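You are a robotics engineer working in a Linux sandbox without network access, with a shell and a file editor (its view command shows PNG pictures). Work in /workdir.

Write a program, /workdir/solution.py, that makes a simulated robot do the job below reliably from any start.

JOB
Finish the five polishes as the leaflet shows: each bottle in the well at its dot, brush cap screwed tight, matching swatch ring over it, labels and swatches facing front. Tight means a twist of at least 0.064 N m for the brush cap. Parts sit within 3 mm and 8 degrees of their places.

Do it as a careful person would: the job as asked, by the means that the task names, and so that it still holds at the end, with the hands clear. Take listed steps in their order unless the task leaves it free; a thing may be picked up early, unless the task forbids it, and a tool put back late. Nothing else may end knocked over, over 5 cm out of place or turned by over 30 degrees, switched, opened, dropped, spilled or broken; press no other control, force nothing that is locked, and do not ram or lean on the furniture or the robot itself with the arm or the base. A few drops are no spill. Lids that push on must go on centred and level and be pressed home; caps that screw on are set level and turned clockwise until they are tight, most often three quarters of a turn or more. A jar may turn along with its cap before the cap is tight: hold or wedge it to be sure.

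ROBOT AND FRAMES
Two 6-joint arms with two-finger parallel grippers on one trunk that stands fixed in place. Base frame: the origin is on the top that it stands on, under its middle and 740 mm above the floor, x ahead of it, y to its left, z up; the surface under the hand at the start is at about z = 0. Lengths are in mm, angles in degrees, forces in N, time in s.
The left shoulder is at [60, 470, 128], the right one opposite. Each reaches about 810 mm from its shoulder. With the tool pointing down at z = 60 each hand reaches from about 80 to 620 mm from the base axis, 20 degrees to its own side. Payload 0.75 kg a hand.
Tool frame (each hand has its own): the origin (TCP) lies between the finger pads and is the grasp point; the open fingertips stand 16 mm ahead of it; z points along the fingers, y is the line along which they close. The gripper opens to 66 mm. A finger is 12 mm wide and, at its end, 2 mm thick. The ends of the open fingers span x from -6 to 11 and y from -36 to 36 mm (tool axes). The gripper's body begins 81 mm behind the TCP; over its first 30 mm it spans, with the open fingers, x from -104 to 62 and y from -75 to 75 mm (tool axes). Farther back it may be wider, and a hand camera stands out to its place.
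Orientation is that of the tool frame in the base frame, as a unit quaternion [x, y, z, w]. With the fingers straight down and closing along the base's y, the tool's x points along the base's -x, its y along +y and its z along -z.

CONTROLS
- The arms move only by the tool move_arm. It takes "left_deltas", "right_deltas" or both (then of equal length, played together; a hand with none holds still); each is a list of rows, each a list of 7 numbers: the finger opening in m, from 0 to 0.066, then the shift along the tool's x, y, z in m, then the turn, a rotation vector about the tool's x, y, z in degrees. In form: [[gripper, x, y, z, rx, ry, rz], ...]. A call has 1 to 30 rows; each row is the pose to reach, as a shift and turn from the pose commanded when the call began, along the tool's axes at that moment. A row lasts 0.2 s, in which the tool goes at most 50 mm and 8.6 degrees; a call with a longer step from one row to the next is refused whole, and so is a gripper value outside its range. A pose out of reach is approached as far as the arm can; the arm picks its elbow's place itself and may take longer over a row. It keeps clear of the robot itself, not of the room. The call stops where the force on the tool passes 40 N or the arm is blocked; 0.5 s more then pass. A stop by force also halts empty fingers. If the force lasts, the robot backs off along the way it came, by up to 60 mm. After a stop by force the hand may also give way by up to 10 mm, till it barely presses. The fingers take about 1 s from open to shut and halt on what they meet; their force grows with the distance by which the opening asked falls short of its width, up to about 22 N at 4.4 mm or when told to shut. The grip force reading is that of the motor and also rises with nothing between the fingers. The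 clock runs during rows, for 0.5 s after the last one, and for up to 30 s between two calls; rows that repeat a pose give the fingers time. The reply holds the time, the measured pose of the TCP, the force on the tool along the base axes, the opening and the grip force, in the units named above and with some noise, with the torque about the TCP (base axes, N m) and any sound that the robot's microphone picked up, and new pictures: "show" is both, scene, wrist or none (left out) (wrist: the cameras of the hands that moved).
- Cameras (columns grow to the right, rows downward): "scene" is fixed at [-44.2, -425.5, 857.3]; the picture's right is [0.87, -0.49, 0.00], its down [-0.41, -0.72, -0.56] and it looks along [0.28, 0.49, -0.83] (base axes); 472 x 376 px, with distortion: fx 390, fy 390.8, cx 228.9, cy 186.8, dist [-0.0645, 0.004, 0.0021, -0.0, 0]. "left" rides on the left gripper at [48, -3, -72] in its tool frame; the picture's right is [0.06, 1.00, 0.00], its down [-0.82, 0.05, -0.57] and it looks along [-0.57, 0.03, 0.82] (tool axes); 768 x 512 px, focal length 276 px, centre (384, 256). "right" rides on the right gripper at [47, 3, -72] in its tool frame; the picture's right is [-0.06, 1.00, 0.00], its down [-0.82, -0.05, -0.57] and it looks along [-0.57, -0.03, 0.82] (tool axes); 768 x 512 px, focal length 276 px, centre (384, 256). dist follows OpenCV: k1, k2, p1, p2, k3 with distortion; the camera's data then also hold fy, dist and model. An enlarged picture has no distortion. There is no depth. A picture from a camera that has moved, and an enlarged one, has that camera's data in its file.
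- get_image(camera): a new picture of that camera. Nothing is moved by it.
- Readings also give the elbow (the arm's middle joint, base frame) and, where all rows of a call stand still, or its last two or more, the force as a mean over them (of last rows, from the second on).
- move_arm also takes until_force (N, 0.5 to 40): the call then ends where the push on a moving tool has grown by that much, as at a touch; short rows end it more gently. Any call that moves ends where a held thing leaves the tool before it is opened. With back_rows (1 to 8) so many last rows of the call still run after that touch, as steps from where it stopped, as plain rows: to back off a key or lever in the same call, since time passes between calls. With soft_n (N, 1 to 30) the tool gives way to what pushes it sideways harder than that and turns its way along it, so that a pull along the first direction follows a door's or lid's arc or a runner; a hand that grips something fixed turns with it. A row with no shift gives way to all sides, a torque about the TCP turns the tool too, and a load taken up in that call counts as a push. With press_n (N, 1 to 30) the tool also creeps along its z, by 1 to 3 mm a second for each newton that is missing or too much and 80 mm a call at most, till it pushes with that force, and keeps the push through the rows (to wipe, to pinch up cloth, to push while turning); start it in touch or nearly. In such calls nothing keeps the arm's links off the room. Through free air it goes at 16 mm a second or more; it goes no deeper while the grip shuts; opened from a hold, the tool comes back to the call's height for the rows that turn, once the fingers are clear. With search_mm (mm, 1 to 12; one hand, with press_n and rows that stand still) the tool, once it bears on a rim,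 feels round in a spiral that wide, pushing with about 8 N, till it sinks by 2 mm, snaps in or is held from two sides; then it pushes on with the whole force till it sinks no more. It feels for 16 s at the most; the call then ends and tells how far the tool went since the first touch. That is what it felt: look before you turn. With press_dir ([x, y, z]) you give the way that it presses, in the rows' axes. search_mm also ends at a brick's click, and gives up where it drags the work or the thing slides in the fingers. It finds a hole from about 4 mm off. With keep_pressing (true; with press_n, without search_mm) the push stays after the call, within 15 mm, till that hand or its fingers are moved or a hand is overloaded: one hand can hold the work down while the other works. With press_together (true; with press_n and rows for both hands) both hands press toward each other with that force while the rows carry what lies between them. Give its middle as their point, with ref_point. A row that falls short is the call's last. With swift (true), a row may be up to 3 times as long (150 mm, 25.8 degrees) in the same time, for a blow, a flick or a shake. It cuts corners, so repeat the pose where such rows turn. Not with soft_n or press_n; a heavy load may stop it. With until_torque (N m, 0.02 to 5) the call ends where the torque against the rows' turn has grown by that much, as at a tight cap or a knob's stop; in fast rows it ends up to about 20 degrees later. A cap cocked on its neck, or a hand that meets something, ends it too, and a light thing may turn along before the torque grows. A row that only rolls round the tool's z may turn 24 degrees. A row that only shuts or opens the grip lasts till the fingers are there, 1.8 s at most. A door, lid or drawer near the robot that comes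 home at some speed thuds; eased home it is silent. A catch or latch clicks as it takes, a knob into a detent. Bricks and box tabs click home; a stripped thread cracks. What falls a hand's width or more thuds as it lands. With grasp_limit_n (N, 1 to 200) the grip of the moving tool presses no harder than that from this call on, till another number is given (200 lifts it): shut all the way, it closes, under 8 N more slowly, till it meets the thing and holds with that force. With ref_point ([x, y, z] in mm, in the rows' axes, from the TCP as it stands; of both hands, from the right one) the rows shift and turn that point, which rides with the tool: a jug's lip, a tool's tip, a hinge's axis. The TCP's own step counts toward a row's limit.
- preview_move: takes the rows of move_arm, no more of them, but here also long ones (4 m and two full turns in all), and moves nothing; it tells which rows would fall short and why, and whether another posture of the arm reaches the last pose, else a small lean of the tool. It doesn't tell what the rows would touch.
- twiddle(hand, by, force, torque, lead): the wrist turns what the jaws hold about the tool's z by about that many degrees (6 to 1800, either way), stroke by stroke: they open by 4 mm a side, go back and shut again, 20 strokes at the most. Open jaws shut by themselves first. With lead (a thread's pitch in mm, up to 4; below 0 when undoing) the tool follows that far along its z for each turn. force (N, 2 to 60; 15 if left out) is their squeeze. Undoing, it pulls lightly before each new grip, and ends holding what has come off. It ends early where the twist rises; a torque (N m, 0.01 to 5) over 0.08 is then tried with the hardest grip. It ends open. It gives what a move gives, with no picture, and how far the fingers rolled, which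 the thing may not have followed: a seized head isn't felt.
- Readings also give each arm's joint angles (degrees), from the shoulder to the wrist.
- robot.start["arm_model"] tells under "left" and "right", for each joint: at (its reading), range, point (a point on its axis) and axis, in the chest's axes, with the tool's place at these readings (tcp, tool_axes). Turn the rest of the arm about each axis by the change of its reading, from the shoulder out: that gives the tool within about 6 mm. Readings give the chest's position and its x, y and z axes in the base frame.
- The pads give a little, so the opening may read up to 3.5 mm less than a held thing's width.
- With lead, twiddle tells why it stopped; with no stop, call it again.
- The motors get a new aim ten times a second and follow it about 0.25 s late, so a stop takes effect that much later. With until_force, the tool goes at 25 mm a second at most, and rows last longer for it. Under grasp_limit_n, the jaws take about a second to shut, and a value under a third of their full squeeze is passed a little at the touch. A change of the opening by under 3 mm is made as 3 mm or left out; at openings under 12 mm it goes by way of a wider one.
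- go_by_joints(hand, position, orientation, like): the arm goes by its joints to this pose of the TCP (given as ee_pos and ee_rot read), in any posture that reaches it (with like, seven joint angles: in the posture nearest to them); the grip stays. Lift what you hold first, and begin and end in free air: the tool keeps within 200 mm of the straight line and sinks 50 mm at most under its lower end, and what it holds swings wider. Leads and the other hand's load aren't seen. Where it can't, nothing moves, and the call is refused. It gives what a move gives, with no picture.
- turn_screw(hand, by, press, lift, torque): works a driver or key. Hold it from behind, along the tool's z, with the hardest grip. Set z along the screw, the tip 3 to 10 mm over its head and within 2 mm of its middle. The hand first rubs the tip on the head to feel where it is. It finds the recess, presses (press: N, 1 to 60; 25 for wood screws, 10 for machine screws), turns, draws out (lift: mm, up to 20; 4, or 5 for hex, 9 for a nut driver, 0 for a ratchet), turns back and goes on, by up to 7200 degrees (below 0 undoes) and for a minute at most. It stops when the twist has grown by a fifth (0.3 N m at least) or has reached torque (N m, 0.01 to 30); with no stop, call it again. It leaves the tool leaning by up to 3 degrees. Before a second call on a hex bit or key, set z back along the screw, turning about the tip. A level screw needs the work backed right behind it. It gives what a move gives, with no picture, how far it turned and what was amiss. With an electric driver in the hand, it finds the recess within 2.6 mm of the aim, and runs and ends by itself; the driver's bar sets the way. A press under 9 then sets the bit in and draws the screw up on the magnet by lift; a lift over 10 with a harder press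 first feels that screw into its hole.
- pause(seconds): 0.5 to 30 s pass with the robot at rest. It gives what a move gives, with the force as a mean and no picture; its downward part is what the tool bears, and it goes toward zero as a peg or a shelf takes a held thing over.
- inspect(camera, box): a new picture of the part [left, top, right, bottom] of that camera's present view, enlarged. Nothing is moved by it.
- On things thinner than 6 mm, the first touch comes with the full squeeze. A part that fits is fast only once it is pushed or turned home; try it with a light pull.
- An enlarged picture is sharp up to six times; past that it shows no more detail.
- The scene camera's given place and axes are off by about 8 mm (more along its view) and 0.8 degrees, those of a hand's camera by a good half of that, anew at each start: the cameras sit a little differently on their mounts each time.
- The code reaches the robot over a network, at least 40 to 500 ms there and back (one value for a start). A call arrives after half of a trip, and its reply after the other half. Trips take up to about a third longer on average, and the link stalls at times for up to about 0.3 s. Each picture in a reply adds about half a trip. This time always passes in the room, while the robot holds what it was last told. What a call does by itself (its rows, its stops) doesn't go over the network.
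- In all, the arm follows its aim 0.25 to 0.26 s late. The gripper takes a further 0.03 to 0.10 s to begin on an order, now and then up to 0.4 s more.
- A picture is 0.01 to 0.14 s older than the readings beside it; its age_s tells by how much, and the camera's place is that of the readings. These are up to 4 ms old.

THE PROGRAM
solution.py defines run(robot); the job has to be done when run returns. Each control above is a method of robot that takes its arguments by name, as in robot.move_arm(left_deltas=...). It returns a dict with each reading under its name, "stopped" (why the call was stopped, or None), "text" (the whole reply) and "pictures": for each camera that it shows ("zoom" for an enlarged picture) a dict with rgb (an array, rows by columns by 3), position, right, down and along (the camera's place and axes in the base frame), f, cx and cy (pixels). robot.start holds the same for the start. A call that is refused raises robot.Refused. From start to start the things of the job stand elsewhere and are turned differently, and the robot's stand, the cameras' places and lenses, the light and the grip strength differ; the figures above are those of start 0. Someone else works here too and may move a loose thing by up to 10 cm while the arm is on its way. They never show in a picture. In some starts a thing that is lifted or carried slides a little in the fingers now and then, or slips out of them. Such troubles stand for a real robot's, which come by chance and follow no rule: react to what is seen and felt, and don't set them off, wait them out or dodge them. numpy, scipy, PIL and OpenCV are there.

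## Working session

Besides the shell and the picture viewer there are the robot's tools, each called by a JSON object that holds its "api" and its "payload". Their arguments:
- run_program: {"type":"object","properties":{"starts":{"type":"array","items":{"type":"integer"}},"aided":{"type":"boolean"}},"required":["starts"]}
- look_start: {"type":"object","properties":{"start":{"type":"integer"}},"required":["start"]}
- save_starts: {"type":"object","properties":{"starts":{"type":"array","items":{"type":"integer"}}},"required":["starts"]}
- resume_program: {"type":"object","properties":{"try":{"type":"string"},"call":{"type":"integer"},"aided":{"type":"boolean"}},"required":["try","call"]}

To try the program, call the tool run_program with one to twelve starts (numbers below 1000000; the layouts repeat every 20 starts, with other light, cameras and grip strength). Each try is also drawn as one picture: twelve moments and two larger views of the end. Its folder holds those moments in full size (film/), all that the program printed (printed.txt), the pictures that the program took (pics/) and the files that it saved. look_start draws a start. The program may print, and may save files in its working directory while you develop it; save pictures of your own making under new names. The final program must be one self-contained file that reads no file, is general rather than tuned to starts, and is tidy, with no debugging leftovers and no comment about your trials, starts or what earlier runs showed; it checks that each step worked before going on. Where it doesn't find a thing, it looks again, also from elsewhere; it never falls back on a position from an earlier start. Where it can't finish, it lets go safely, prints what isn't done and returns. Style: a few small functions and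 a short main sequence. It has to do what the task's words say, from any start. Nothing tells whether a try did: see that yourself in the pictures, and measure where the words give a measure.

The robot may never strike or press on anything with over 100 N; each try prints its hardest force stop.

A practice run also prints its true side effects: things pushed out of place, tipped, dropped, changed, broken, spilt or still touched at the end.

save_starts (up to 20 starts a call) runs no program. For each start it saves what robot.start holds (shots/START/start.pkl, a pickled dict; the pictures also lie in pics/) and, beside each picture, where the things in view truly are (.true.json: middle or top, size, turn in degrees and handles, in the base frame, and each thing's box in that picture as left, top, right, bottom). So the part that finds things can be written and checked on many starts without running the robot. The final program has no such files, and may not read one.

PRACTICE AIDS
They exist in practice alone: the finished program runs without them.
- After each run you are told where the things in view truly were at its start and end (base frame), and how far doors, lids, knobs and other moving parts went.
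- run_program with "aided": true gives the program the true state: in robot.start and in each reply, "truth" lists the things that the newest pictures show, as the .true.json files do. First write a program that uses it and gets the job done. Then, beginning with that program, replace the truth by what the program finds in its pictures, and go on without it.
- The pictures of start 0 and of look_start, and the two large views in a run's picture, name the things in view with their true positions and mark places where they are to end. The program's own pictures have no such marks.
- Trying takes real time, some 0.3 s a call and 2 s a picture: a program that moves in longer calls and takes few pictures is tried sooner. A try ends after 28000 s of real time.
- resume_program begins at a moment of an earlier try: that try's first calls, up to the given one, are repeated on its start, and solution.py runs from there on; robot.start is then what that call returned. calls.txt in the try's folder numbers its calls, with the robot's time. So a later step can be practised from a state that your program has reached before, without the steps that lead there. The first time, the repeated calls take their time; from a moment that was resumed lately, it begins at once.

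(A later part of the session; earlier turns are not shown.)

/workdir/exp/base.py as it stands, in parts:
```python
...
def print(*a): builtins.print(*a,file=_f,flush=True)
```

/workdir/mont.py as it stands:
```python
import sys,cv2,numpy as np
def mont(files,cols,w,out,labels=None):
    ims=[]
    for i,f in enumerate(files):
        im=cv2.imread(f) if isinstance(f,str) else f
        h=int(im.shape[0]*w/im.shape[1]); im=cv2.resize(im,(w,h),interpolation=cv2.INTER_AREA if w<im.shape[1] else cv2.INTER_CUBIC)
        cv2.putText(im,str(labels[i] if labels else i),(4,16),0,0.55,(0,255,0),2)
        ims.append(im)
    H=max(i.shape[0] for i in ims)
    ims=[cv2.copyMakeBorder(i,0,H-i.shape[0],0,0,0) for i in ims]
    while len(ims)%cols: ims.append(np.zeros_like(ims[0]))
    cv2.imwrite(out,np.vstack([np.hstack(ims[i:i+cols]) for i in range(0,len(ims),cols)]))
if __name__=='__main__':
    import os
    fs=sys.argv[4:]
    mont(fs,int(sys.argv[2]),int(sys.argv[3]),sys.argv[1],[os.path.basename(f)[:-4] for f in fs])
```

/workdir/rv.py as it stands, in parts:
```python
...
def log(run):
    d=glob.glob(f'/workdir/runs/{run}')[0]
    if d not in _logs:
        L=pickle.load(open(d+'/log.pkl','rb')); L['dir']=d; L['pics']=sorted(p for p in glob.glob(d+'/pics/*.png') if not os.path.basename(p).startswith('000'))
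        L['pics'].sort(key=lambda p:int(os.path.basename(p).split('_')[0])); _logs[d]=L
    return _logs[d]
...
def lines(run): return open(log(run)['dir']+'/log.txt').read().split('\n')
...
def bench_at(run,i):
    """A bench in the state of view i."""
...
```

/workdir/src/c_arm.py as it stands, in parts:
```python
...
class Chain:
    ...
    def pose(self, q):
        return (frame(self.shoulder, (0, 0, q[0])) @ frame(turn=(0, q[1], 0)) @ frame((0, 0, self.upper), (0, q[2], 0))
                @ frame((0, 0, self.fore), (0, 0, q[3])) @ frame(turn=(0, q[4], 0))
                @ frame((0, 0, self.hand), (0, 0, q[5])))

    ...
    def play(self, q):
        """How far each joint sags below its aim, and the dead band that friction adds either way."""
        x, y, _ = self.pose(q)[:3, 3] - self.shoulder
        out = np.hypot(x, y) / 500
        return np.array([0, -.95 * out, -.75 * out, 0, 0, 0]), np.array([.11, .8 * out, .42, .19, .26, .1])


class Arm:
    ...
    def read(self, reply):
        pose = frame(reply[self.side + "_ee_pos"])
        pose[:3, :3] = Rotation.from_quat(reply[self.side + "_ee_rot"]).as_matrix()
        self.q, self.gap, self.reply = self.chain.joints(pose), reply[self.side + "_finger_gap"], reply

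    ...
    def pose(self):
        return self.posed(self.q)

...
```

```bash
cd /workdir; cat > /tmp/t.py <<'E'
exec(open('/workdir/rv.py').read())
for run,t0,t1 in (('027_start348',1005,1019),('027_start350',760,772),('027_start367',908,942),('027_start361',904,965)):
    L=log(run); print(run); b,_=bench_at(run,20)
    for m in L['moves']:
        if t0<=m['t']<=t1:
            ch=(b.left if m['side']=='left' else b.right).chain
            print('  %.0f n%d'%(m['t'],m['n']),'goal',m['goal'].round(1),'q-goal',(m['q']-m['goal']).round(1),'aim-q',(m['aims'][-1]-m['q']).round(1),'miss',(ch.pose(m['q'])-ch.pose(m['goal']))[:3,3].round(1),'F',np.round(m['F']))
E
python3 /tmp/t.py
```

```text
027_start348
  1006 n13 goal [ 19.9 -18.5 110.4   1.3  90.6  22.2] q-goal [-0.8  0.1 -0.3 -0.3  0.2 -0.3] aim-q [ 0.5 -1.1  0.2  0.1 -0.2  1. ] miss [ 1.7 -3.2  1.4] F [5. 2. 3.]
  1009 n15 goal [ -62.    38.4   61.2   -1.    79.1 -150. ] q-goal [-0.5 -0.9  1.6 -0.2 -0.6 -0.1] aim-q [-0.3  0.3 -3.5  0.2  1.9 -1. ] miss [-6.2  2.2 -1. ] F [-6. 11. -3.]
  1014 n9 goal [ -62.1   40.5   65.9   -1.    72.3 -150. ] q-goal [ 1.  -1.9 -1.3  0.3 -0.3 -0.3] aim-q [-1.5  1.7  0.3 -0.1  1.1 -0.7] miss [12.3 -2.9 22.7] F [ 2.  2. 26.]
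  1016 n4 goal [ -62.1   40.5   65.9   -1.    72.3 -150. ] q-goal [ 1.4 -1.8 -1.1  0.5 -0.5  0.4] aim-q [-2.1  2.2  0.6 -0.5  2.  -1.2] miss [16.  -0.6 20.9] F [ 12. -12.  34.]
  1018 n4 goal [ -62.1   40.5   65.9   -1.    72.3 -150. ] q-goal [ 1.5 -1.9 -0.9  0.9 -0.5  0.4] aim-q [-2.8  3.   0.9 -1.1  2.3 -1.5] miss [17.6  0.8 21.3] F [-1.  3.  1.]
027_start350
  763 n15 goal [ -59.    52.    37.8   -0.4   90.3 -150. ] q-goal [-0.9 -1.5  2.5  0.3 -1.8 -0.8] aim-q [ 0.3  1.3 -4.7  0.2  2.4 -0.9] miss [-7.4 -1.8  1.2] F [-9. 17. -3.]
  767 n9 goal [ -59.    52.8   44.2   -0.4   83.1 -150. ] q-goal [-1.2 -2.8  0.2  0.4 -1.5 -1.3] aim-q [ 1.1  3.1 -1.2  0.   1.4 -0.4] miss [ -5.5 -10.4  25.2] F [-1. -2. 29.]
  769 n4 goal [ -59.    52.8   44.2   -0.4   83.1 -150. ] q-goal [-1.  -2.1 -1.1  0.4 -0.  -1. ] aim-q [ 1.4  3.  -1.7 -0.1  1.7 -0.1] miss [-4.3 -9.3 25.5] F [-11.  14.  20.]
  771 n4 goal [ -59.    52.8   44.2   -0.4   83.1 -150. ] q-goal [-0.9 -2.5 -0.4 -0.1 -0.3 -0.6] aim-q [ 1.7  4.1 -0.5  0.2  1.8 -0.1] miss [-5.5 -8.1 26. ] F [ 6. -9.  6.]
027_start367
  911 n15 goal [ -55.9   62.3   19.5    2.8   95.6 -149.9] q-goal [-0.4 -0.5  0.8  0.2 -0.4 -0.5] aim-q [ 0.2  0.1 -2.4  0.2  1.6 -0.5] miss [-3.5 -1.5  1. ] F [-12.  17.  -5.]
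  916 n9 goal [ -55.9   61.2   29.4    2.8   86.8 -150. ] q-goal [-0.5 -0.2 -0.3  0.1 -0.4  0.2] aim-q [ 0.3 -1.5 -0.9 -0.   1.  -0.4] miss [-2.1 -4.3  3.4] F [ 11. -16.   3.]
  917 n1 goal [ -55.9   61.2   29.4    2.8   86.8 -150. ] q-goal [-0.4 -0.   0.3  0.1  0.1 -0.1] aim-q [ 0.5 -0.1 -1.3 -0.1  1.3 -0.6] miss [-4.2 -1.2 -1.3] F [-5.  7.  2.]
  918 n1 goal [ -55.9   61.2   29.4    2.8   86.8 -150. ] q-goal [-0.2  0.6 -0.9 -0.   0.6 -0. ] aim-q [ 0.4 -0.6 -1.1 -0.   0.4 -0.3] miss [-1.4 -1.8 -0.9] F [-8. 13. -2.]
  920 n1 goal [ -55.9   61.2   29.4    2.8   86.8 -150. ] q-goal [-0.1  0.1 -0.1 -0.1 -0.1  0.1] aim-q [ 0.4 -2.2 -0.9  0.   0.9 -0.4] miss [-0.7 -1.3  0. ] F [ 15. -21.   1.]
  921 n1 goal [ -55.9   61.2   29.4    2.8   86.8 -150. ] q-goal [ 0.  -0.3  0.5 -0.1 -0.2 -0. ] aim-q [ 0.3 -1.9 -1.4  0.2  1.5 -0.6] miss [-0.5  0.6  0.8] F [ 11. -18.  -1.]
  936 n2 goal [ -55.9   61.2   29.4    2.8   86.8 -150. ] q-goal [ 0.1  0.4 -0.7  0.   0.4  0.1] aim-q [ 0.3 -0.5 -0.5 -0.   0.5 -0.7] miss [ 1.1 -0.2 -0.7] F [0. 2. 3.]
  937 n1 goal [ -55.9   61.2   29.4    2.8   86.8 -150. ] q-goal [-0.1  0.1 -0.3 -0.  -0.   0.1] aim-q [ 0.2 -2.3 -0.6  0.   0.7 -0.8] miss [-0.3 -1.5  1. ] F [ 17. -24.   1.]
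  938 n1 goal [ -55.9   61.2   29.4    2.8   86.8 -150. ] q-goal [-0.1 -0.2  0.2 -0.  -0.3 -0.3] aim-q [ 0.4 -2.1 -0.9  0.1  1.  -0.4] miss [-0.8 -1.   0.8] F [ 11. -15.  -1.]
  940 n1 goal [ -55.9   61.2   29.4    2.8   86.8 -150. ] q-goal [-0.1  0.7 -1.3 -0.1  1.1 -0.2] aim-q [ 0.5 -1.  -0.2  0.2  0.4 -0.1] miss [-0.7 -0.7  0.1] F [-12.  19.  -4.]
  941 n1 goal [ -55.9   61.2   29.4    2.8   86.8 -150. ] q-goal [-0.1  0.4 -0.6  0.2  0.2 -0.2] aim-q [ 0.5 -2.7  0.1  0.1  0.3 -0. ] miss [ 0.2 -0.9 -0.6] F [ 11. -16.  -1.]
027_start361
  906 n7 goal [ -54.2   31.7   71.9    0.6   77.6 -150. ] q-goal [-0.1  0.2 -0.6 -0.   0.5 -0.7] aim-q [ 0.1 -1.9 -0.1  0.  -0.4  0.7] miss [ 0.4 -1.3  1.8] F [  8. -11.  -0.]
  911 n9 goal [ -54.3   34.    76.9    0.6   70.5 -150. ] q-goal [ 0.1 -0.4  0.1 -0.2  0.3 -0.6] aim-q [-0.2 -0.1 -0.5  0.2 -0.4  1.2] miss [-0.9  0.9  3. ] F [ 1. -1.  4.]
  912 n1 goal [ -54.3   34.    76.9    0.6   70.5 -150. ] q-goal [ 0.  -0.2 -0.1 -0.1  0.1 -0.1] aim-q [-0.2 -0.1 -1.3  0.4 -0.4  0.9] miss [ 0.  -0.   1.8] F [-5.  7.  1.]
  931 n1 goal [ -54.3   34.    76.9    0.6   70.5 -150. ] q-goal [-0.1 -0.1  0.  -0.1 -0.1 -0.5] aim-q [ 0.2 -1.6 -0.5  0.1 -0.2  0.9] miss [-0.8 -1.1  0.9] F [ 10. -12.  -1.]
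  932 n1 goal [ -54.3   34.    76.9    0.6   70.5 -150. ] q-goal [-0.2 -0.2  0.2 -0.   0.6 -0.5] aim-q [ 0.3 -0.1 -0.7  0.2  0.3  1.4] miss [-2.7  1.7  0.6] F [ 1. -1.  3.]
  933 n1 goal [ -54.3   34.    76.9    0.6   70.5 -150. ] q-goal [-0.2 -0.1 -0.2  0.2 -0.1 -0.2] aim-q [ 0.4 -0.  -1.6 -0.  -0.2  1.4] miss [ 0.3 -1.5  1.5] F [-6.  7. -0.]
  934 n1 goal [ -54.3   34.    76.9    0.6   70.5 -150. ] q-goal [-0.1 -0.   0.2  0.2  0.5 -0.2] aim-q [ 0.4 -0.1 -0.7 -0.2  0.3  1.4] miss [-1.6  2.2 -0.8] F [ 0. -0.  2.]
  935 n1 goal [ -54.3   34.    76.9    0.6   70.5 -150. ] q-goal [ 0.1  0.1 -0.5 -0.1  0.1  0.2] aim-q [ 0.3 -0.2 -1.2  0.1 -0.3  1.2] miss [ 1.4 -1.7  1.9] F [-4.  4.  1.]
  950 n1 goal [ -54.3   34.    76.9    0.6   70.5 -150. ] q-goal [-0.2  0.1 -0.  -0.1 -0.  -0.3] aim-q [-0.  -1.8 -0.6  0.   0.5  0.9] miss [-1.3 -1.1 -0.3] F [  8. -11.  -3.]
  951 n1 goal [ -54.3   34.    76.9    0.6   70.5 -150. ] q-goal [ 0.2  0.1 -0.1 -0.2  0.2  0. ] aim-q [ 0.1 -1.8 -0.5  0.5  0.3  1.2] miss [ 0.5  1.1 -0.1] F [ 7. -9. -3.]
  952 n1 goal [ -54.3   34.    76.9    0.6   70.5 -150. ] q-goal [-0.  -0.   0.2  0.1 -0.4 -0. ] aim-q [-0.1 -1.7 -0.7  0.3  0.   1.1] miss [ 0.1 -0.1 -0.6] F [  9. -12.  -1.]
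```

```bash
cd /workdir; cat > /tmp/t.py <<'E'
exec(open('/workdir/rv.py').read())
R=[]
for d in sorted(glob.glob('runs/02[5-7]_start*')):
    run=d[5:]; L=log(run); b,_=bench_at(run,20); prev=None; k=0
    for l in lines(run):
        w=l.replace('[',' ').replace(']',' ').split()
        if '=====' in l: k=0
        if ' settle ' in l: prev=(float(w[0]),np.array(w[-3:],float))
        if ' stroke ' in l:
            m=[m for m in L['moves'] if m['t']<=prev[0]+.6][-1]; ch=(b.left if m['side']=='left' else b.right).chain
            sag,band=ch.play(m['q']); pre=(m['aims'][-1]-m['q']-sag)
            off=np.array(w[-3:],float); k+=1
            R.append((pre[1],pre[2],band[1],-off[2]+prev[1][2],np.hypot(*off[:2]),k,int(run[-3:]),prev[0],'torque' in l))
R=np.array(R); print(len(R))
for lo,hi in ((-3,-.7),(-.7,-.3),(-.3,.3),(.3,.7),(.7,3)):
    m=(R[:,0]>=lo)&(R[:,0]<hi); print(lo,hi,m.sum(),'rise mean %.1f sd %.1f max %.1f'%(R[m,3].mean(),R[m,3].std(),R[m,3].max()),'side %.1f max %.1f'%(R[m,4].mean(),R[m,4].max()))
print(R[np.argsort(-R[:,3])[:10]])
print('stopped by stroke',[int(((R[:,5]==k)&(R[:,8]==1)).sum()) for k in (1,2,3,4)],[int((R[:,5]==k).sum()) for k in (1,2,3,4)])
E
python3 /tmp/t.py; python3 mont.py /tmp/m.png 3 460 runs/027_start361/v09{8,9}.jpg runs/027_start361/v101.jpg runs/027_start348/v1{19,21}.jpg runs/027_start367/v096.jpg
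```

```text
346
-3 -0.7 140 rise mean 1.0 sd 1.9 max 10.2 side 1.4 max 4.7
-0.7 -0.3 16 rise mean 0.4 sd 1.4 max 3.1 side 1.3 max 3.0
-0.3 0.3 45 rise mean -0.3 sd 1.6 max 3.1 side 1.3 max 3.1
0.3 0.7 120 rise mean -1.3 sd 1.4 max 1.9 side 1.2 max 3.6
0.7 3 25 rise mean -2.1 sd 1.2 max -0.3 side 1.4 max 3.0
[[ -0.79  -0.56   0.92  10.21   0.38   1.   367.   921.     0.  ]
 [ -0.82  -0.97   0.83   5.97   2.55   2.   320.   506.     0.  ]
 [ -1.08  -0.71   0.84   5.18   1.16   2.   352.   957.     0.  ]
 [ -1.11  -0.38   0.87   5.02   0.94   1.   362.   957.     0.  ]
 [ -1.02  -1.67   0.79   4.61   0.84   1.   361.   852.     0.  ]
 [ -1.22   0.22   0.9    4.41   2.17   3.   354.   894.     1.  ]
 [ -1.32  -0.42   0.84   4.36   0.96   2.   312.   945.     0.  ]
 [ -1.08  -1.74   0.79   4.22   1.57   3.   361.   881.     1.  ]
 [ -1.09  -0.63   0.83   4.18   1.14   3.   355.   523.     1.  ]
 [ -1.59   0.82   0.82   4.04   1.99   2.   354.   944.     0.  ]]
stopped by stroke [0, 0, 109, 4] [114, 114, 114, 4]
```

View /tmp/m.png

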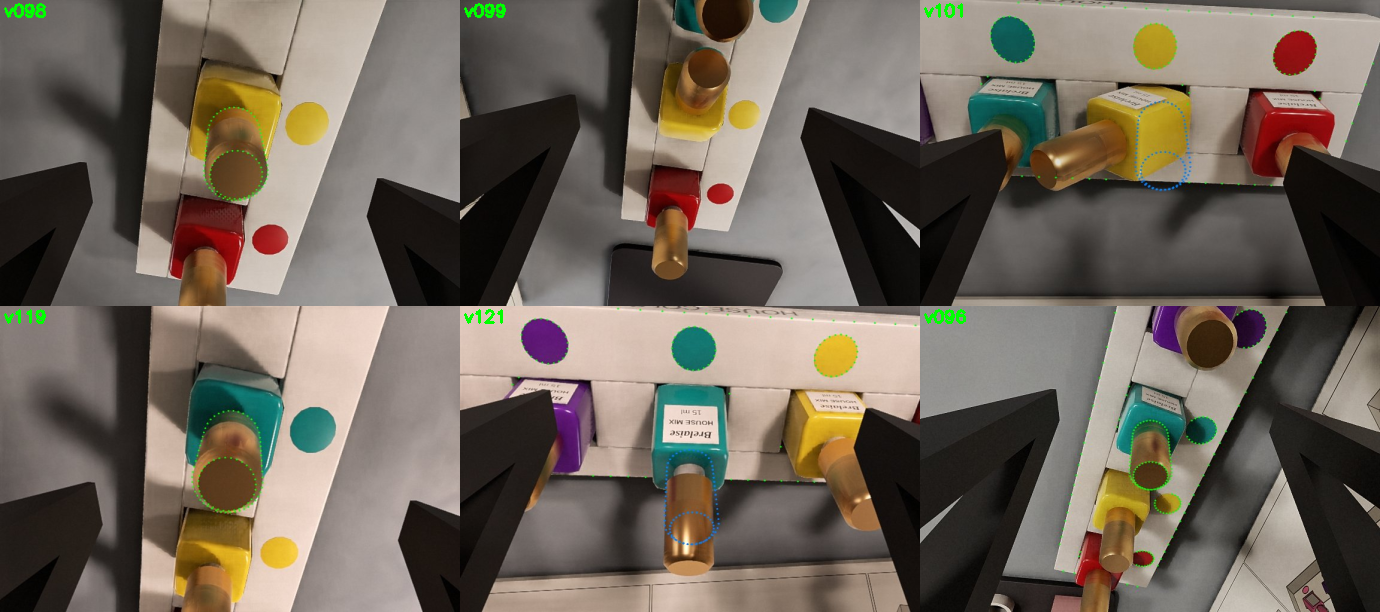

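```bash
cd /workdir; awk '/===== hang_ring yellow/{f=1} f' runs/027_start357/log.txt | head -34 | grep -v "spot " | cut -c1-130; awk '/===== stand_bottle red/{f=1} f' runs/027_start348/log.txt | head -12 | cut -c1-150; python3 mont.py /tmp/m.png 3 460 runs/027_start357/v1{19,20,21}.jpg runs/027_start348/v035.jpg runs/027_start350/v092.jpg runs/027_start361/v073.jpg
```

```text
1206 c632 v117 ===== hang_ring yellow
1206 c632 v117 PLAN yellow ring 1 28.70 right lean 10.00 [  5.34  13.38 119.47  -4.    56.9  153.57]
1217 c635 v118 see yellow ring 0.75 [ 4.24  6.01 -0.4  -0.13  0.47 -3.62]
1222 c638 v118 settle 2 [-0.57 -0.11 -0.97]
1224 c640 v118 settle 1 [0.38 0.84 0.58]
1226 c641 v118 gap 25.50 [ 0.23 -1.31  0.64 -0.14 -0.08 -0.75]
1228 c642 v118 END 26.55 [365.33  32.78  45.58] 0.00 [61.1  60.56 33.12 -6.28 80.55 48.36]
1235 c645 v119 in hand yellow ring 0.82 0.83 [ 0.71 -1.77  0.97 -1.17  0.07 -1.28]
1235 c645 v119 see gold cap 0.93 [ 1.73  1.22 -0.93  0.76 -2.49  1.2 ]
1245 c651 v119 settle 4 [ -8.17  -5.47 -12.63]
1248 c652 v119 lowered 26 [ 5.    7.5  12.43] [12.4, 21.9, 3.6]
1256 c658 v119 settle 4 [ -3.46  -6.69 -13.33]
1258 c659 v119 lowered 26 [ 8.29  4.98 11.  ] [13.3, 23.3, 2.6]
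1266 c665 v119 settle 4 [-3.88 -7.29 -9.22]
1268 c666 v119 lowered 26 [ 4.96  7.04 10.92] [13.0, 25.3, 1.7]
1268 c666 v119 TROUBLE the yellow ring does not go in
1271 c668 v119 ===== hang_ring yellow
1271 c668 v119 END 24.18 [365.33  32.78  45.58] 0.00 [61.33 60.31 33.89 -7.28 79.45 47.52]
1272 c670 v120 in hand yellow ring 0.85 0.85 [ 0.05  0.02  0.02 -0.09  0.   -0.09]
1272 c670 v120 see gold cap 0.97 [ 0.25 -0.23 -0.01 -0.08 -0.02  0.12]
1282 c676 v120 settle 4 [-2.46 -4.38 -8.55]
1284 c677 v120 lowered 26 [ 4.09  6.45 10.65] [13.4, 25.8, 4.0]
1292 c683 v120 settle 4 [ -4.75  -6.69 -11.85]
1295 c684 v120 lowered 26 [ 3.63  6.   11.54] [9.9, 16.4, 1.5]
1302 c690 v120 settle 4 [ -4.9   -7.58 -15.46]
1305 c691 v120 lowered 26 [ 3.66  6.51 10.94] [11.7, 20.9, 0.4]
1305 c691 v120 TROUBLE the yellow ring does not go in
1308 c693 v120 ===== hang_ring yellow
1308 c693 v120 END 27.52 [365.33  32.78  45.58] 0.00 [61.36 60.27 34.   -7.36 79.35 47.48]
1309 c695 v121 in hand yellow ring 0.85 0.85 [-0.02 -0.08  0.04 -0.27  0.01  0.35]
1309 c695 v121 see gold cap 0.95 [ 0.04 -0.13  0.14  0.01  0.04 -0.34]
1318 c701 v121 settle 4 [ -3.22  -6.64 -10.76]
1321 c702 v121 lowered 26 [ 4.72  5.72 10.57] [14.4, 26.7, 3.3]
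1329 c708 v121 settle 4 [ -2.89  -6.22 -11.36]
 224 c128 v29 ===== stand_bottle red
 229 c130 v30 see red bottle 0.95 [ 1.9  -0.24  1.19  0.08 -0.01 -1.  ]
 233 c132 v31 see red bottle 0.85 [-1.11  1.07  1.01 -0.12  0.13  0.54]
 240 c135 v32 see red bottle 0.89 [ 1.03 -2.23 -0.71 -0.   -0.2   0.65]
 244 c137 v33 see red bottle 0.97 [-1.7   0.74  0.82  0.08  0.01 -1.  ]
 244 c137 v33 PLAN red bottle 1 2.33 left lean 0.00 [-42.97   4.36 125.08  -0.62  49.03 142.04]
 252 c140 v34 see red bottle 0.97 [ 0.13  1.91 -1.27 -0.14  0.01  0.07]
 256 c142 v34 settle 1 [-0.37  1.26  0.33]
 260 c145 v34 settle 2 [-0.82  0.26  0.94]
 261 c146 v34 gap 29.10 [ 0.22 -0.15  0.85  0.08 -0.05 -0.19]
 263 c147 v34 END 4.81 [317.61 152.39   9.11] 0.00 [-52.61  27.04  94.76  -0.97  56.84 137.1 ]
 266 c149 v35 in hand red bottle 0.87 0.86 [ 0.24 -0.55 -0.72  0.25 -0.12 -0.55]
```

View /tmp/m.png

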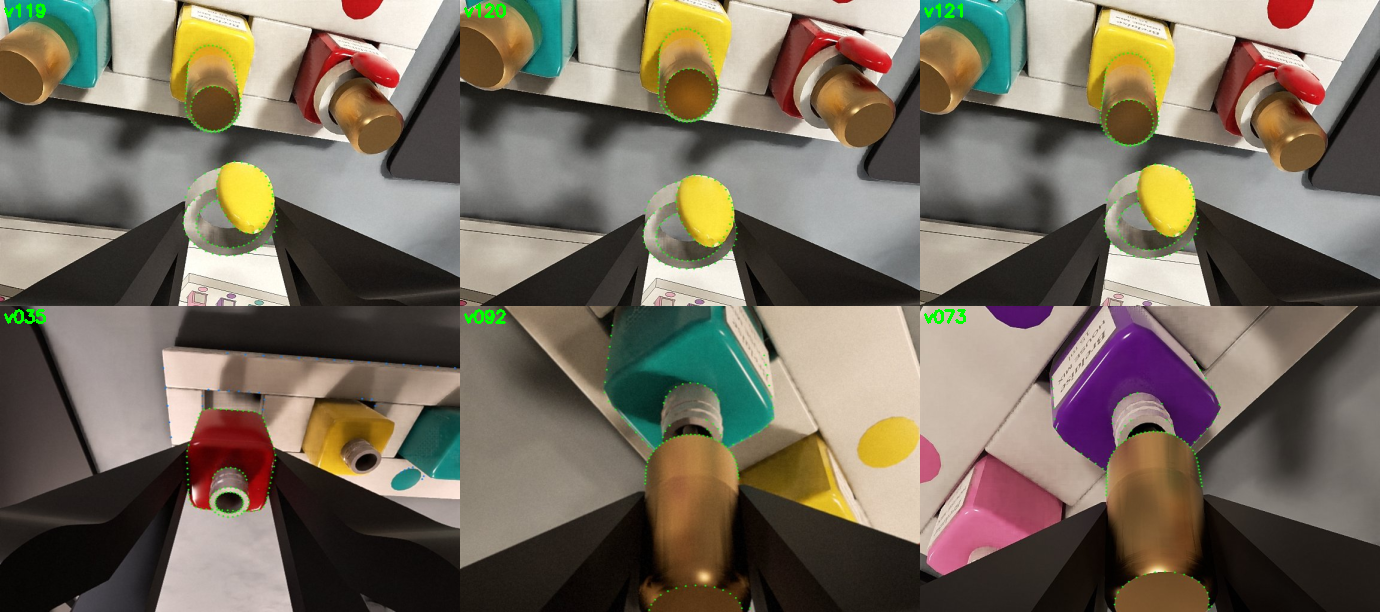

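```bash
cd /workdir; grep "see rack" runs/027_start348/log.txt | sed -n 8,16p | cut -c1-100; grep " v92 " runs/027_start350/log.txt | head -4 | cut -c1-120; grep " v7[23] " runs/027_start361/log.txt | head -9| cut -c1-120; cat > /tmp/t.py <<'E'
exec(open('/workdir/rv.py').read())
for run,t0,t1 in (('027_start357',1228,1250),):
    L=log(run); print(run); b,_=bench_at(run,20)
    for m in L['moves']:
        if t0<=m['t']<=t1:
            ch=(b.left if m['side']=='left' else b.right).chain
            print('  %.0f n%d'%(m['t'],m['n']),'goal',m['goal'].round(1),'q-goal',(m['q']-m['goal']).round(1),'aim-q',(m['aims'][-1]-m['q']).round(1),'miss',(ch.pose(m['q'])-ch.pose(m['goal']))[:3,3].round(1),'F',np.round(m['F']),m['trim'][:,1:3].ravel().round(1))
E
python3 /tmp/t.py
```

```text
 224 c128 v29 see rack 0.97 [ 0.17 -0.51 -0.14 -0.22  0.02 -0.02]
 266 c149 v35 see rack 0.39 [ 1.05  1.21  0.33 -0.06  0.04  0.69]
 285 c157 v37 see rack 0.37 [-1.99 -0.58  1.29 -0.01  0.14  0.01]
 304 c165 v39 see rack 0.39 [-1.67 -0.5   1.33 -0.04 -0.04  0.01]
 324 c173 v41 see rack 0.46 [ 0.51 -0.83  0.22 -0.03  0.01 -0.15]
 343 c181 v43 see rack 0.44 [ 0.53 -0.75  0.61 -0.03  0.   -0.15]
 401 c214 v48 see rack 0.75 [-0.41 -2.52  0.3  -0.04 -0.38 -0.16]
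 418 c227 v49 see rack 0.83 [ 0.13 -0.48 -0.11  0.03  0.08 -0.18]
 599 c323 v79 see rack 0.58 [-0.8   2.3   0.4   0.05  0.17  0.1 ]
 588 c379 v92 in hand gold cap 0.92 0.91 [-0.02  0.02 -0.08 -0.26 -0.12  0.11]
 588 c379 v92 hovering 12.00 tilt 0.34
 588 c379 v92 see teal bottle 0.87 [ 0.72 -0.7   2.5  -3.12 -4.13 -0.24]
 588 c379 v92 TROUBLE the brush has missed the bottle
 570 c355 v72 in hand gold cap 0.98 0.98 [-0.   -0.01  0.02 -0.11 -0.02 -0.22]
 570 c355 v72 hovering 11.25 tilt 1.26
 570 c355 v72 see purple bottle 0.93 [-0.05  0.09  0.68 -0.53 -0.8   0.12]
 575 c359 v72 lined up 3 [0.17 0.11] over 13.81
 577 c360 v72 PECK 12 [1.03 0.77 0.4 ] aim [ 0.48  0.58 -0.52]
 578 c362 v73 in hand gold cap 0.98 0.95 [-0.01  0.    0.02 -0.04  0.04 -0.28]
 578 c362 v73 hovering 10.50 tilt 1.79
 578 c362 v73 see purple bottle 0.97 [ 1.26  0.41  1.79 -1.25 -6.78  0.93]
 578 c362 v73 TROUBLE the brush has missed the bottle
027_start357
  1234 n26 goal [59.6 57.1 30.5 -6.8 86.3 52.6] q-goal [-0.4  2.2 -3.   0.2  1.5 -1.2] aim-q [-0.1 -2.6  3.   0.3 -2.4  0.2] miss [ 4.9  1.2 -6. ] F [-12. -21.  -4.] [-0.9  1.3 -0.2  1.4]
  1235 n2 goal [60.  64.  17.7 -6.1 91.3 45.8] q-goal [-0.4  3.2 -8.1  0.1  3.7 -1. ] aim-q [ 0.  -6.   9.4  0.3 -5.4  0.6] miss [5.9 3.8 9.6] F [ -9. -15.  -3.] [-1.3  1.9 -0.9  1.8]
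  1238 n5 goal [61.3 60.3 26.8 -7.1 86.5 46.4] q-goal [-0.3  0.9 -3.2  0.4  0.5 -0.7] aim-q [ 0.1 -4.9  4.7 -0.3 -2.8  0.9] miss [5.  5.7 8.4] F [17. 27.  2.] [-2.   2.  -1.3  2. ]
  1240 n2 goal [61.3 60.3 26.8 -7.1 86.5 46.4] q-goal [-0.2  0.7 -3.6  0.2  0.6 -0.6] aim-q [ 0.1 -4.7  5.1 -0.3 -2.9  1. ] miss [ 5.1  6.8 12.9] F [13. 24.  4.] [-2.   2.  -1.4  2. ]
  1241 n2 goal [61.3 60.3 26.8 -7.1 86.5 46.4] q-goal [-0.2  0.5 -2.1 -0.1 -0.4  0. ] aim-q [ 0.2 -4.5  3.7 -0.1 -1.9  0.7] miss [5.3 5.6 7.2] F [12. 20. -1.] [-2.   2.  -1.5  2. ]
  1242 n2 goal [61.3 60.3 26.8 -7.1 86.5 46.4] q-goal [-0.   0.6 -2.7  0.2  0.7 -0.1] aim-q [ 0.2 -4.6  4.2 -0.  -2.5  0.6] miss [2.5 4.8 8.6] F [15. 28.  4.] [-2.   2.  -1.5  2. ]
  1243 n2 goal [61.3 60.3 26.8 -7.1 86.5 46.4] q-goal [ 0.1  0.6 -4.2  0.   1.4 -0.1] aim-q [ 0.1 -4.7  5.7 -0.2 -3.6  0.7] miss [ 2.8  7.1 16.4] F [ 0.  0. -1.] [-2.   2.  -1.5  2. ]
  1245 n3 goal [61.3 60.3 26.8 -7.1 86.5 46.4] q-goal [-0.4  0.7 -3.4 -0.2  0.6  0. ] aim-q [-0.2 -4.7  5.  -0.  -2.8  0.7] miss [ 7.8  4.9 12.6] F [11. 22.  4.] [-2.   2.  -1.6  2. ]
  1248 n10 goal [61.3 60.1 29.5 -7.2 83.9 46.8] q-goal [-0.   0.5 -3.2 -0.1  0.5 -0. ] aim-q [ 0.2 -4.6  4.7 -0.  -2.8  0.7] miss [ 4.7  7.  12.4] F [12. 22.  4.] [-2.   2.  -1.7  2. ]
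  1249 n2 goal [61.3 59.6 28.1 -7.1 85.9 46.5] q-goal [-0.1  0.6 -2.2  0.3  0.2 -0.7] aim-q [ 0.2 -4.6  3.8 -0.  -1.9  0.7] miss [2.8 5.5 6.7] F [ 6. 10. -2.] [-2.   2.  -1.7  2. ]
```

```bash
cd /workdir; grep -l "go_by_joints" -r --include=*.py . 2>/dev/null | head; grep -l "go_by_joints" runs/0*/calls.txt 2>/dev/null | head -3; ls; head -c 900 runs/027_start357/calls.txt; grep -h -o "the commanded pose[^\"]*" runs/027_start357/log.txt | sort | uniq -c
```

```text
./runs/020_start218/solution.py
./runs/020_start206/solution.py
./runs/009_start24/solution.py
./runs/006_start2/solution.py
./runs/021_start233/solution.py
./runs/020_start205/solution.py
./runs/020_start210/solution.py
./runs/021_start225/solution.py
./runs/020_start211/solution.py
./runs/021_start229/solution.py
runs/006_start2/calls.txt
runs/009_start24/calls.txt
runs/009_start42/calls.txt
__pycache__
a5.py
a6.py
a7.py
an23.py
an_stop.py
an_z.py
build.sh
drift.py
e1.py
e2.py
e3.py
ed.py
exp
f0.txt
f5.txt
fake
fake.py
lags.pkl
log.txt
m.jpg
m_arm.py
m_f0.py
m_f1.py
m_f2.py
m_rack.py
m_shape.py
m_shape2.py
m_shape3.py
mont.py
ofit.py
p1.py
p2.py
p3.py
p4.py
p5.py
p6.py
p7.py
pics
plot.py
rackviews.pkl
runs
rv.py
shots
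solution.py
src
src_bak_019
src_bak_024
src_bak_025
src_bak_026
src_bak_027
src_old
start0
t1.py
t2.py
t3.py
t4.py
t5.py
t6.py
t7.py
t8.py
t9.py
t_bot.py
t_fall.py
t_hold.py
t_hue.py
t_ly.py
t_ly2.py
t_neck.py
t_off.py
t_rim.py
t_sw.py
t_yaw.py
tab.py
tr.sh
truth.py
view
1 3.8 s move_arm
2 6.8 s move_arm
3 7.2 s get_image
4 9.8 s move_arm
5 10.1 s get_image
6 13.4 s move_arm
7 13.7 s get_image
8 18.6 s move_arm
9 18.9 s get_image
10 22.4 s move_arm
11 22.8 s get_image
12 25.3 s move_arm
13 25.7 s get_image
14 30.6 s move_arm
15 33.8 s move_arm
16 34.2 s get_image
17 36.9 s move_arm
18 37.2 s get_image
19 40.7 s move_arm
20 41.0 s get_image
21 46.0 s move_arm
22 46.4 s get_image
23 49.7 s move_arm
24 50.1 s get_image
25 52.7 s move_arm
26 53.0 s get_image
27 56.3 s move_arm
28 56.7 s get_image
29 61.0 s move_arm
30 61.3 s get_image
31 64.4 s move_arm
32 64.7 s get_image
33 71.5 s move_arm
34 72.5 s move_arm
35 72.9 s get_image
36 79.3 s move_arm
37 83.4 s move_arm
38 83.8 s get_image
39 90.2 s move_arm
40 91.4 s move_arm
41 91.8 s get_image
42 95.7 s move_arm
43 96.0 s get_image
44 99.8 s move_arm
45 100.1 s inspect
46 101.5 s move_arm
47 102.6 s move_arm      1 the commanded pose is now the measured one -0.02 14.20 16.40 [ 0.34 -0.82  0.88]
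      1 the commanded pose is now the measured one -0.02 19.16 16.40 [-1.03 -0.79  1.63]
      1 the commanded pose is now the measured one -0.03 8.64 16.40 [0.85 0.7  0.57]
      1 the commanded pose is now the measured one -0.07 40.71 17.10 [ 1.33 -0.44  0.08]
      1 the commanded pose is now the measured one 0.01 30.52 16.40 [-2.11 -0.41  0.92]
```

```bash
cd /workdir; grep -n "go_by_joints" -B6 -A8 runs/021_start225/solution.py | head -60 | cut -c1-150; head -30 an_stop.py; head -20 drift.py; cat > /tmp/t.py <<'E'
exec(open('/workdir/rv.py').read())
# residual lag (aim-q-sag-band*dir) before and after the torque stops
for d in sorted(glob.glob('runs/027_start*'))[:12]:
    run=d[5:]; L=log(run); b,_=bench_at(run,20)
    t0=next((float(l.split()[0]) for l in lines(run) if '===== screw_cap' in l),1e9); t1=next((float(l.split()[0]) for l in lines(run) if '===== hang_ring' in l),1e9)
    out=run[-3:]
    for side in ('left','right'):
        ch=(b.left if side=='left' else b.right).chain
        for lo,hi in ((0,t0),(t1,1e9)):
            e=[(ch.pose(m['aims'][-1]-ch.play(m['q'])[0])-ch.pose(m['q']))[:3,3] for m in L['moves'] if m['side']==side and lo<m['t']<hi and not m['touching']]
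            out+=' %s %s'%(side[0],np.mean(e,0).round(0) if e else '-')
    print(out)
E
python3 /tmp/t.py
```

```text
1481-    except Exception: DBG.note(traceback.format_exc()); print(traceback.format_exc()[-600:])
1482-    DBG.flush(); DBG.note('FINISHED cpu', time.process_time()); pickle.dump(dict(views=DBG.views, moves=DBG.moves), open('log.pkl', 'wb'))
1483-
1484-def resync(arm):
1485-    pose = arm.chain.pose(arm.aim)
1486-    j = list(arm.reply[arm.side + '_joint angles'])
1487:    arm.read(arm.robot.go_by_joints(hand=arm.side, position=[float(x) for x in pose[:3, 3]], orientation=[float(x) for x in Rotation.from_matrix(
1488-
1489-def extra(r): return [l[:260] for l in r['text'].split('\n') if not l.startswith(('left_', 'right_', 't:', 'chest'))]
1490-
1491-def press(arm, **o):
1492-    t0 = DBG.t
1493-    arm.play_rows(np.zeros((3, 6)), press_dir=[float(x) for x in arm.pose[:3, :3].T @ (0, 0, -1)], **o)
1494-    DBG.note('   text', '%.0fs' % (DBG.t - t0), arm.reply[arm.side + '_force'], extra(arm.reply))
1495-
exec(open('/workdir/rv.py').read())
start=pickle.load(open('/workdir/shots/0/start.pkl','rb'))
rows=[]
for s in (123,136,139,301,302,303,304):
    M=log('024_start%d'%s)['moves']
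    for side in ('left','right'):
        ch=Chain(start,side); ms=[m for m in M if m['side']==side]
        resets=[i for i in range(1,len(ms)) if abs(ms[i]['aim']-ms[i-1]['aims'][-1])[:5].max()>.05]
        def observed(a,b):
            D=[]
            for m in ms[a:b]:
                d=m['goal']-m['before']
                if not m['touching'] and not m['stopped'] and (abs(d[:3])>.7).all():
                    sag,band=ch.play(m['goal']); D.append((m['q']+sag+band*np.sign(d)-m['aims'][-1])[:3])
            return np.median(D[:4],0) if D else None
        for k,i in enumerate(resets):
            o=observed(i,resets[k+1] if k+1<len(resets) else len(ms)); p=observed(max(resets[k-1] if k else 0,i-8),i)
            if o is None or p is None: continue
            A=ch.play(ms[i]['aim'])[0][:3]; B=(ms[i-1]['aims'][-1]-ms[i]['aim'])[:3]+p
            rows.append(np.r_[o,A,B])
R=np.array(rows); print(len(R)); print(R[:12])
print('A',(R[:,:3]-R[:,3:6]).mean(0),(R[:,:3]-R[:,3:6]).std(0)); print('B',(R[:,:3]-R[:,6:]).mean(0),(R[:,:3]-R[:,6:]).std(0))
exec(open('/workdir/rv.py').read())
start=pickle.load(open('/workdir/shots/0/start.pkl','rb'))
for run in sys.argv[1:]:
    L=log(run); txt=lines(run)
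    stops=[float(l.split()[0]) for l in txt if ' stopped ' in l and 'TROUBLE' not in l]
    t_screw=min(float(l.split()[0]) for l in txt if 'screw_cap' in l); t_ring=min([float(l.split()[0]) for l in txt if 'hang_ring' in l] or [1e9]); t_cap=min(float(l.split()[0]) for l in txt if 'seat_cap' in l)
    for side in ('left','right'):
        ch=Chain(start,side); out=[]
        for name,a,b in (('bottles',0,t_cap),('caps',t_cap,t_screw),('screw',t_screw,t_ring),('rings',t_ring,1e9)):
            D=[]
            for m in L['moves']:
                d=m['goal']-m['before']
                if m['side']==side and a<m['t']<b and not m['touching'] and not m['stopped'] and (abs(d[:3])>.7).all():
                    sag,band=ch.play(m['goal']); true_aim=m['q']+sag+band*np.sign(d)
                    D.append((ch.pose(m['aims'][-1])-ch.pose(true_aim))[:3,3])
            if len(D)>3: out.append('%s %s±%.1f'%(name,np.median(D,0).round(1),np.median(norm(D-np.median(D,0),axis=1))))
        print(run[-3:],side[0],' | '.join(out))
348 l [-2.  0.  2.] l - r [ 0. -1.  4.] r -
350 l [-1. -0.  2.] l [-0.  1.  1.] r [ 1. -1.  3.] r [-3.  0.  2.]
352 l [-1.  1.  1.] l [-0.  0.  3.] r [-2. -2.  0.] r [-5. -1.  3.]
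353 l [-1.  0.  2.] l [-0.  1.  1.] r [-0. -1.  3.] r [-3. -2.  3.]
354 l [-1.  0.  2.] l [ 1.  1. -1.] r [-1. -1.  1.] r [-3. -3.  6.]
355 l [-2.  0.  2.] l [-1.  0.  0.] r [ 1. -1.  0.] r [-1. -2. -0.]
357 l [-2.  2.  3.] l [-0.  0.  2.] r [-1. -1.  3.] r [-3. -5.  2.]
358 l [-2.  1.  2.] l [ 0. -0.  1.] r [ 0. -1.  4.] r [-1.  1.  2.]
361 l [-1.  1.  2.] l - r [-0. -1.  5.] r -
362 l [-1.  1.  0.] l [-0.  1. -0.] r [-1. -1.  4.] r [-2. -1.  4.]
363 l [-4.  6.  4.] l [-0.  1.  1.] r [-1. -1.  1.] r [-3. -1.  2.]
367 l [-1.  1.  1.] l [  1.   3. -13.] r [-0. -1.  4.] r [-2. -0.  1.]
```

```bash
cd /workdir; sed -n 1484,1530p runs/021_start225/solution.py | cut -c1-330; grep -h -i "resync\|joints" runs/02[01]_start*/log.txt | head -10 | cut -c1-200
```

```text
def resync(arm):
    pose = arm.chain.pose(arm.aim)
    j = list(arm.reply[arm.side + '_joint angles'])
    arm.read(arm.robot.go_by_joints(hand=arm.side, position=[float(x) for x in pose[:3, 3]], orientation=[float(x) for x in Rotation.from_matrix(pose[:3, :3]).as_quat()], like=j))

def extra(r): return [l[:260] for l in r['text'].split('\n') if not l.startswith(('left_', 'right_', 't:', 'chest'))]

def press(arm, **o):
    t0 = DBG.t
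    arm.play_rows(np.zeros((3, 6)), press_dir=[float(x) for x in arm.pose[:3, :3].T @ (0, 0, -1)], **o)
    DBG.note('   text', '%.0fs' % (DBG.t - t0), arm.reply[arm.side + '_force'], extra(arm.reply))

def unpress(arm, by):
    up = arm.pose[:3, :3].T @ (0, 0, 1); q0 = arm.q
    arm.play_rows([np.r_[up * by * k / 8, 0, 0, 0] for k in range(1, 9)])
    sag, band = arm.chain.play(arm.q); rising = (arm.q > q0).astype(int)
    arm.aim = arm.q + sag + band * (2 * rising - 1) + arm.trim[rising, range(6)]

def _run(robot):
    bench = Bench(robot); DBG.bench = bench
    seed = int(abs(np.sum(robot.start['left_ee_pos'])) * 10); rng = np.random.default_rng(seed)
    bench.calibrate(bench.right); bench.calibrate(bench.left)
    from_left = sorted(bench.polishes, key=lambda polish: -bench.well(polish)[1, 3])
    polish = from_left[[0, 3, 1, 2][seed % 4]]; bottle = polish.bottle
    DBG.note('WELL', seed % 4)
    bench.search(bench.bottles)
    depth = Rack.half[2] - Rack.floor
    for _ in range(4):
        try: arm, goal = fetch(bench, bottle, level(bench.well(polish))); break
        except Trouble as t: DBG.note('TROUBLE', t); recover(bench)
    for k in range(4):
        bench.see_rack(hover(bench, arm, goal, depth + 14, 1.3))
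        goal = level(bench.well(polish)); a = rng.uniform(0, 6.28); off = np.array([np.cos(a), np.sin(a), 0]) * (2 if k < 3 else 0)
        tool = frame(off) @ goal @ arm.hold; point = put(inv(arm.hold), (0, 0, 0))
        arm.shift(raised(tool, depth + 4), 6); arm.settle(raised(tool, depth + 4), 1, point)
        before = offset(goal, arm.carried)
        press(arm, press_n=(2, 5)[k % 2], search_mm=4)
        DBG.note('WELLTRY', (2, 5)[k % 2], 'before', before, 'after', offset(goal, arm.carried))
        if k < 3:
            unpress(arm, 45); q = arm.q; resync(arm); DBG.note('   resync', arm.q - q, extra(arm.reply))
    bottle.pose = arm.carried; arm.grip(40); arm.held = None; unpress(arm, 70); resync(arm)
    view = step_back(arm, bottle); bench.see(view, bottle); bench.see_rack(view)
    DBG.note('BOTTLE', offset(bench.well(polish), bottle.pose))
    if abs(offset(bench.well(polish), bottle.pose)[2]) > 3: work_through(bench, stand_bottle, [polish])
    bench.search(bench.caps); bench.note_holder()
    cap = min(bench.caps, key=lambda cap: (2, 0) if cap.pose is None else (cap.lies, -cap.pose[1, 3]))
    for _ in range(4):
  96 c45 v16    text 6s [0.5, -2.4, 3.2] ["left joints allow a turn about the tool's z of: [140.0, -200.0]", 'the left tool went since the first touch: [-0.2, -1.3, -10.9]', 'stopped in row 3 (left ha
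 102 c50 v16    text 11s [0.6, -2.4, 2.0] ["left joints allow a turn about the tool's z of: [210.0, -130.0]", 'the left tool went since the first touch: [-5.4, 1.1, -11.8]', 'stopped in row 3 (left ha
  82 c41 v12    text 21s [-4.9, 6.4, 6.1] ["left joints allow a turn about the tool's z of: [150.0, -190.0]", 'the left tool went since the first touch: [-0.3, -0.5, 0.0]']
 111 c55 v20    text 19s [-6.0, 6.4, 9.0] ["left joints allow a turn about the tool's z of: [140.0, -200.0]", 'the left tool went since the first touch: [1.5, -3.9, -0.1]']
 102 c46 v14    text 20s [1.5, -2.6, 0.5] ["left joints allow a turn about the tool's z of: [150.0, -200.0]", 'the left tool went since the first touch: [-7.6, 6.0, -6.0]', 'stopped in row 3 (left han
  93 c56 v17    text 5s [-1.5, 1.2, 0.9] ["left joints allow a turn about the tool's z of: [130.0, -210.0]", 'the left tool went since the first touch: [-0.6, 0.0, -10.2]', 'stopped in row 3 (left han
 108 c53 v16    text 4s [6.6, -11.9, 4.0] ["left joints allow a turn about the tool's z of: [60.0, -280.0]", 'the left tool went since the first touch: [1.2, 1.0, -10.9]', 'stopped in row 3 (left hand
 111 c55 v16    resync [-0.   -0.21 -0.45  0.01  0.4  -0.28] []
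 124 c64 v17    text 4s [4.9, -9.7, 4.5] ["left joints allow a turn about the tool's z of: [60.0, -280.0]", 'the left tool went since the first touch: [0.7, 0.8, -10.9]', 'stopped in row 3 (left hand)
 127 c66 v17    resync [-0.   -0.14 -0.55  0.01  0.43 -0.06] []
```

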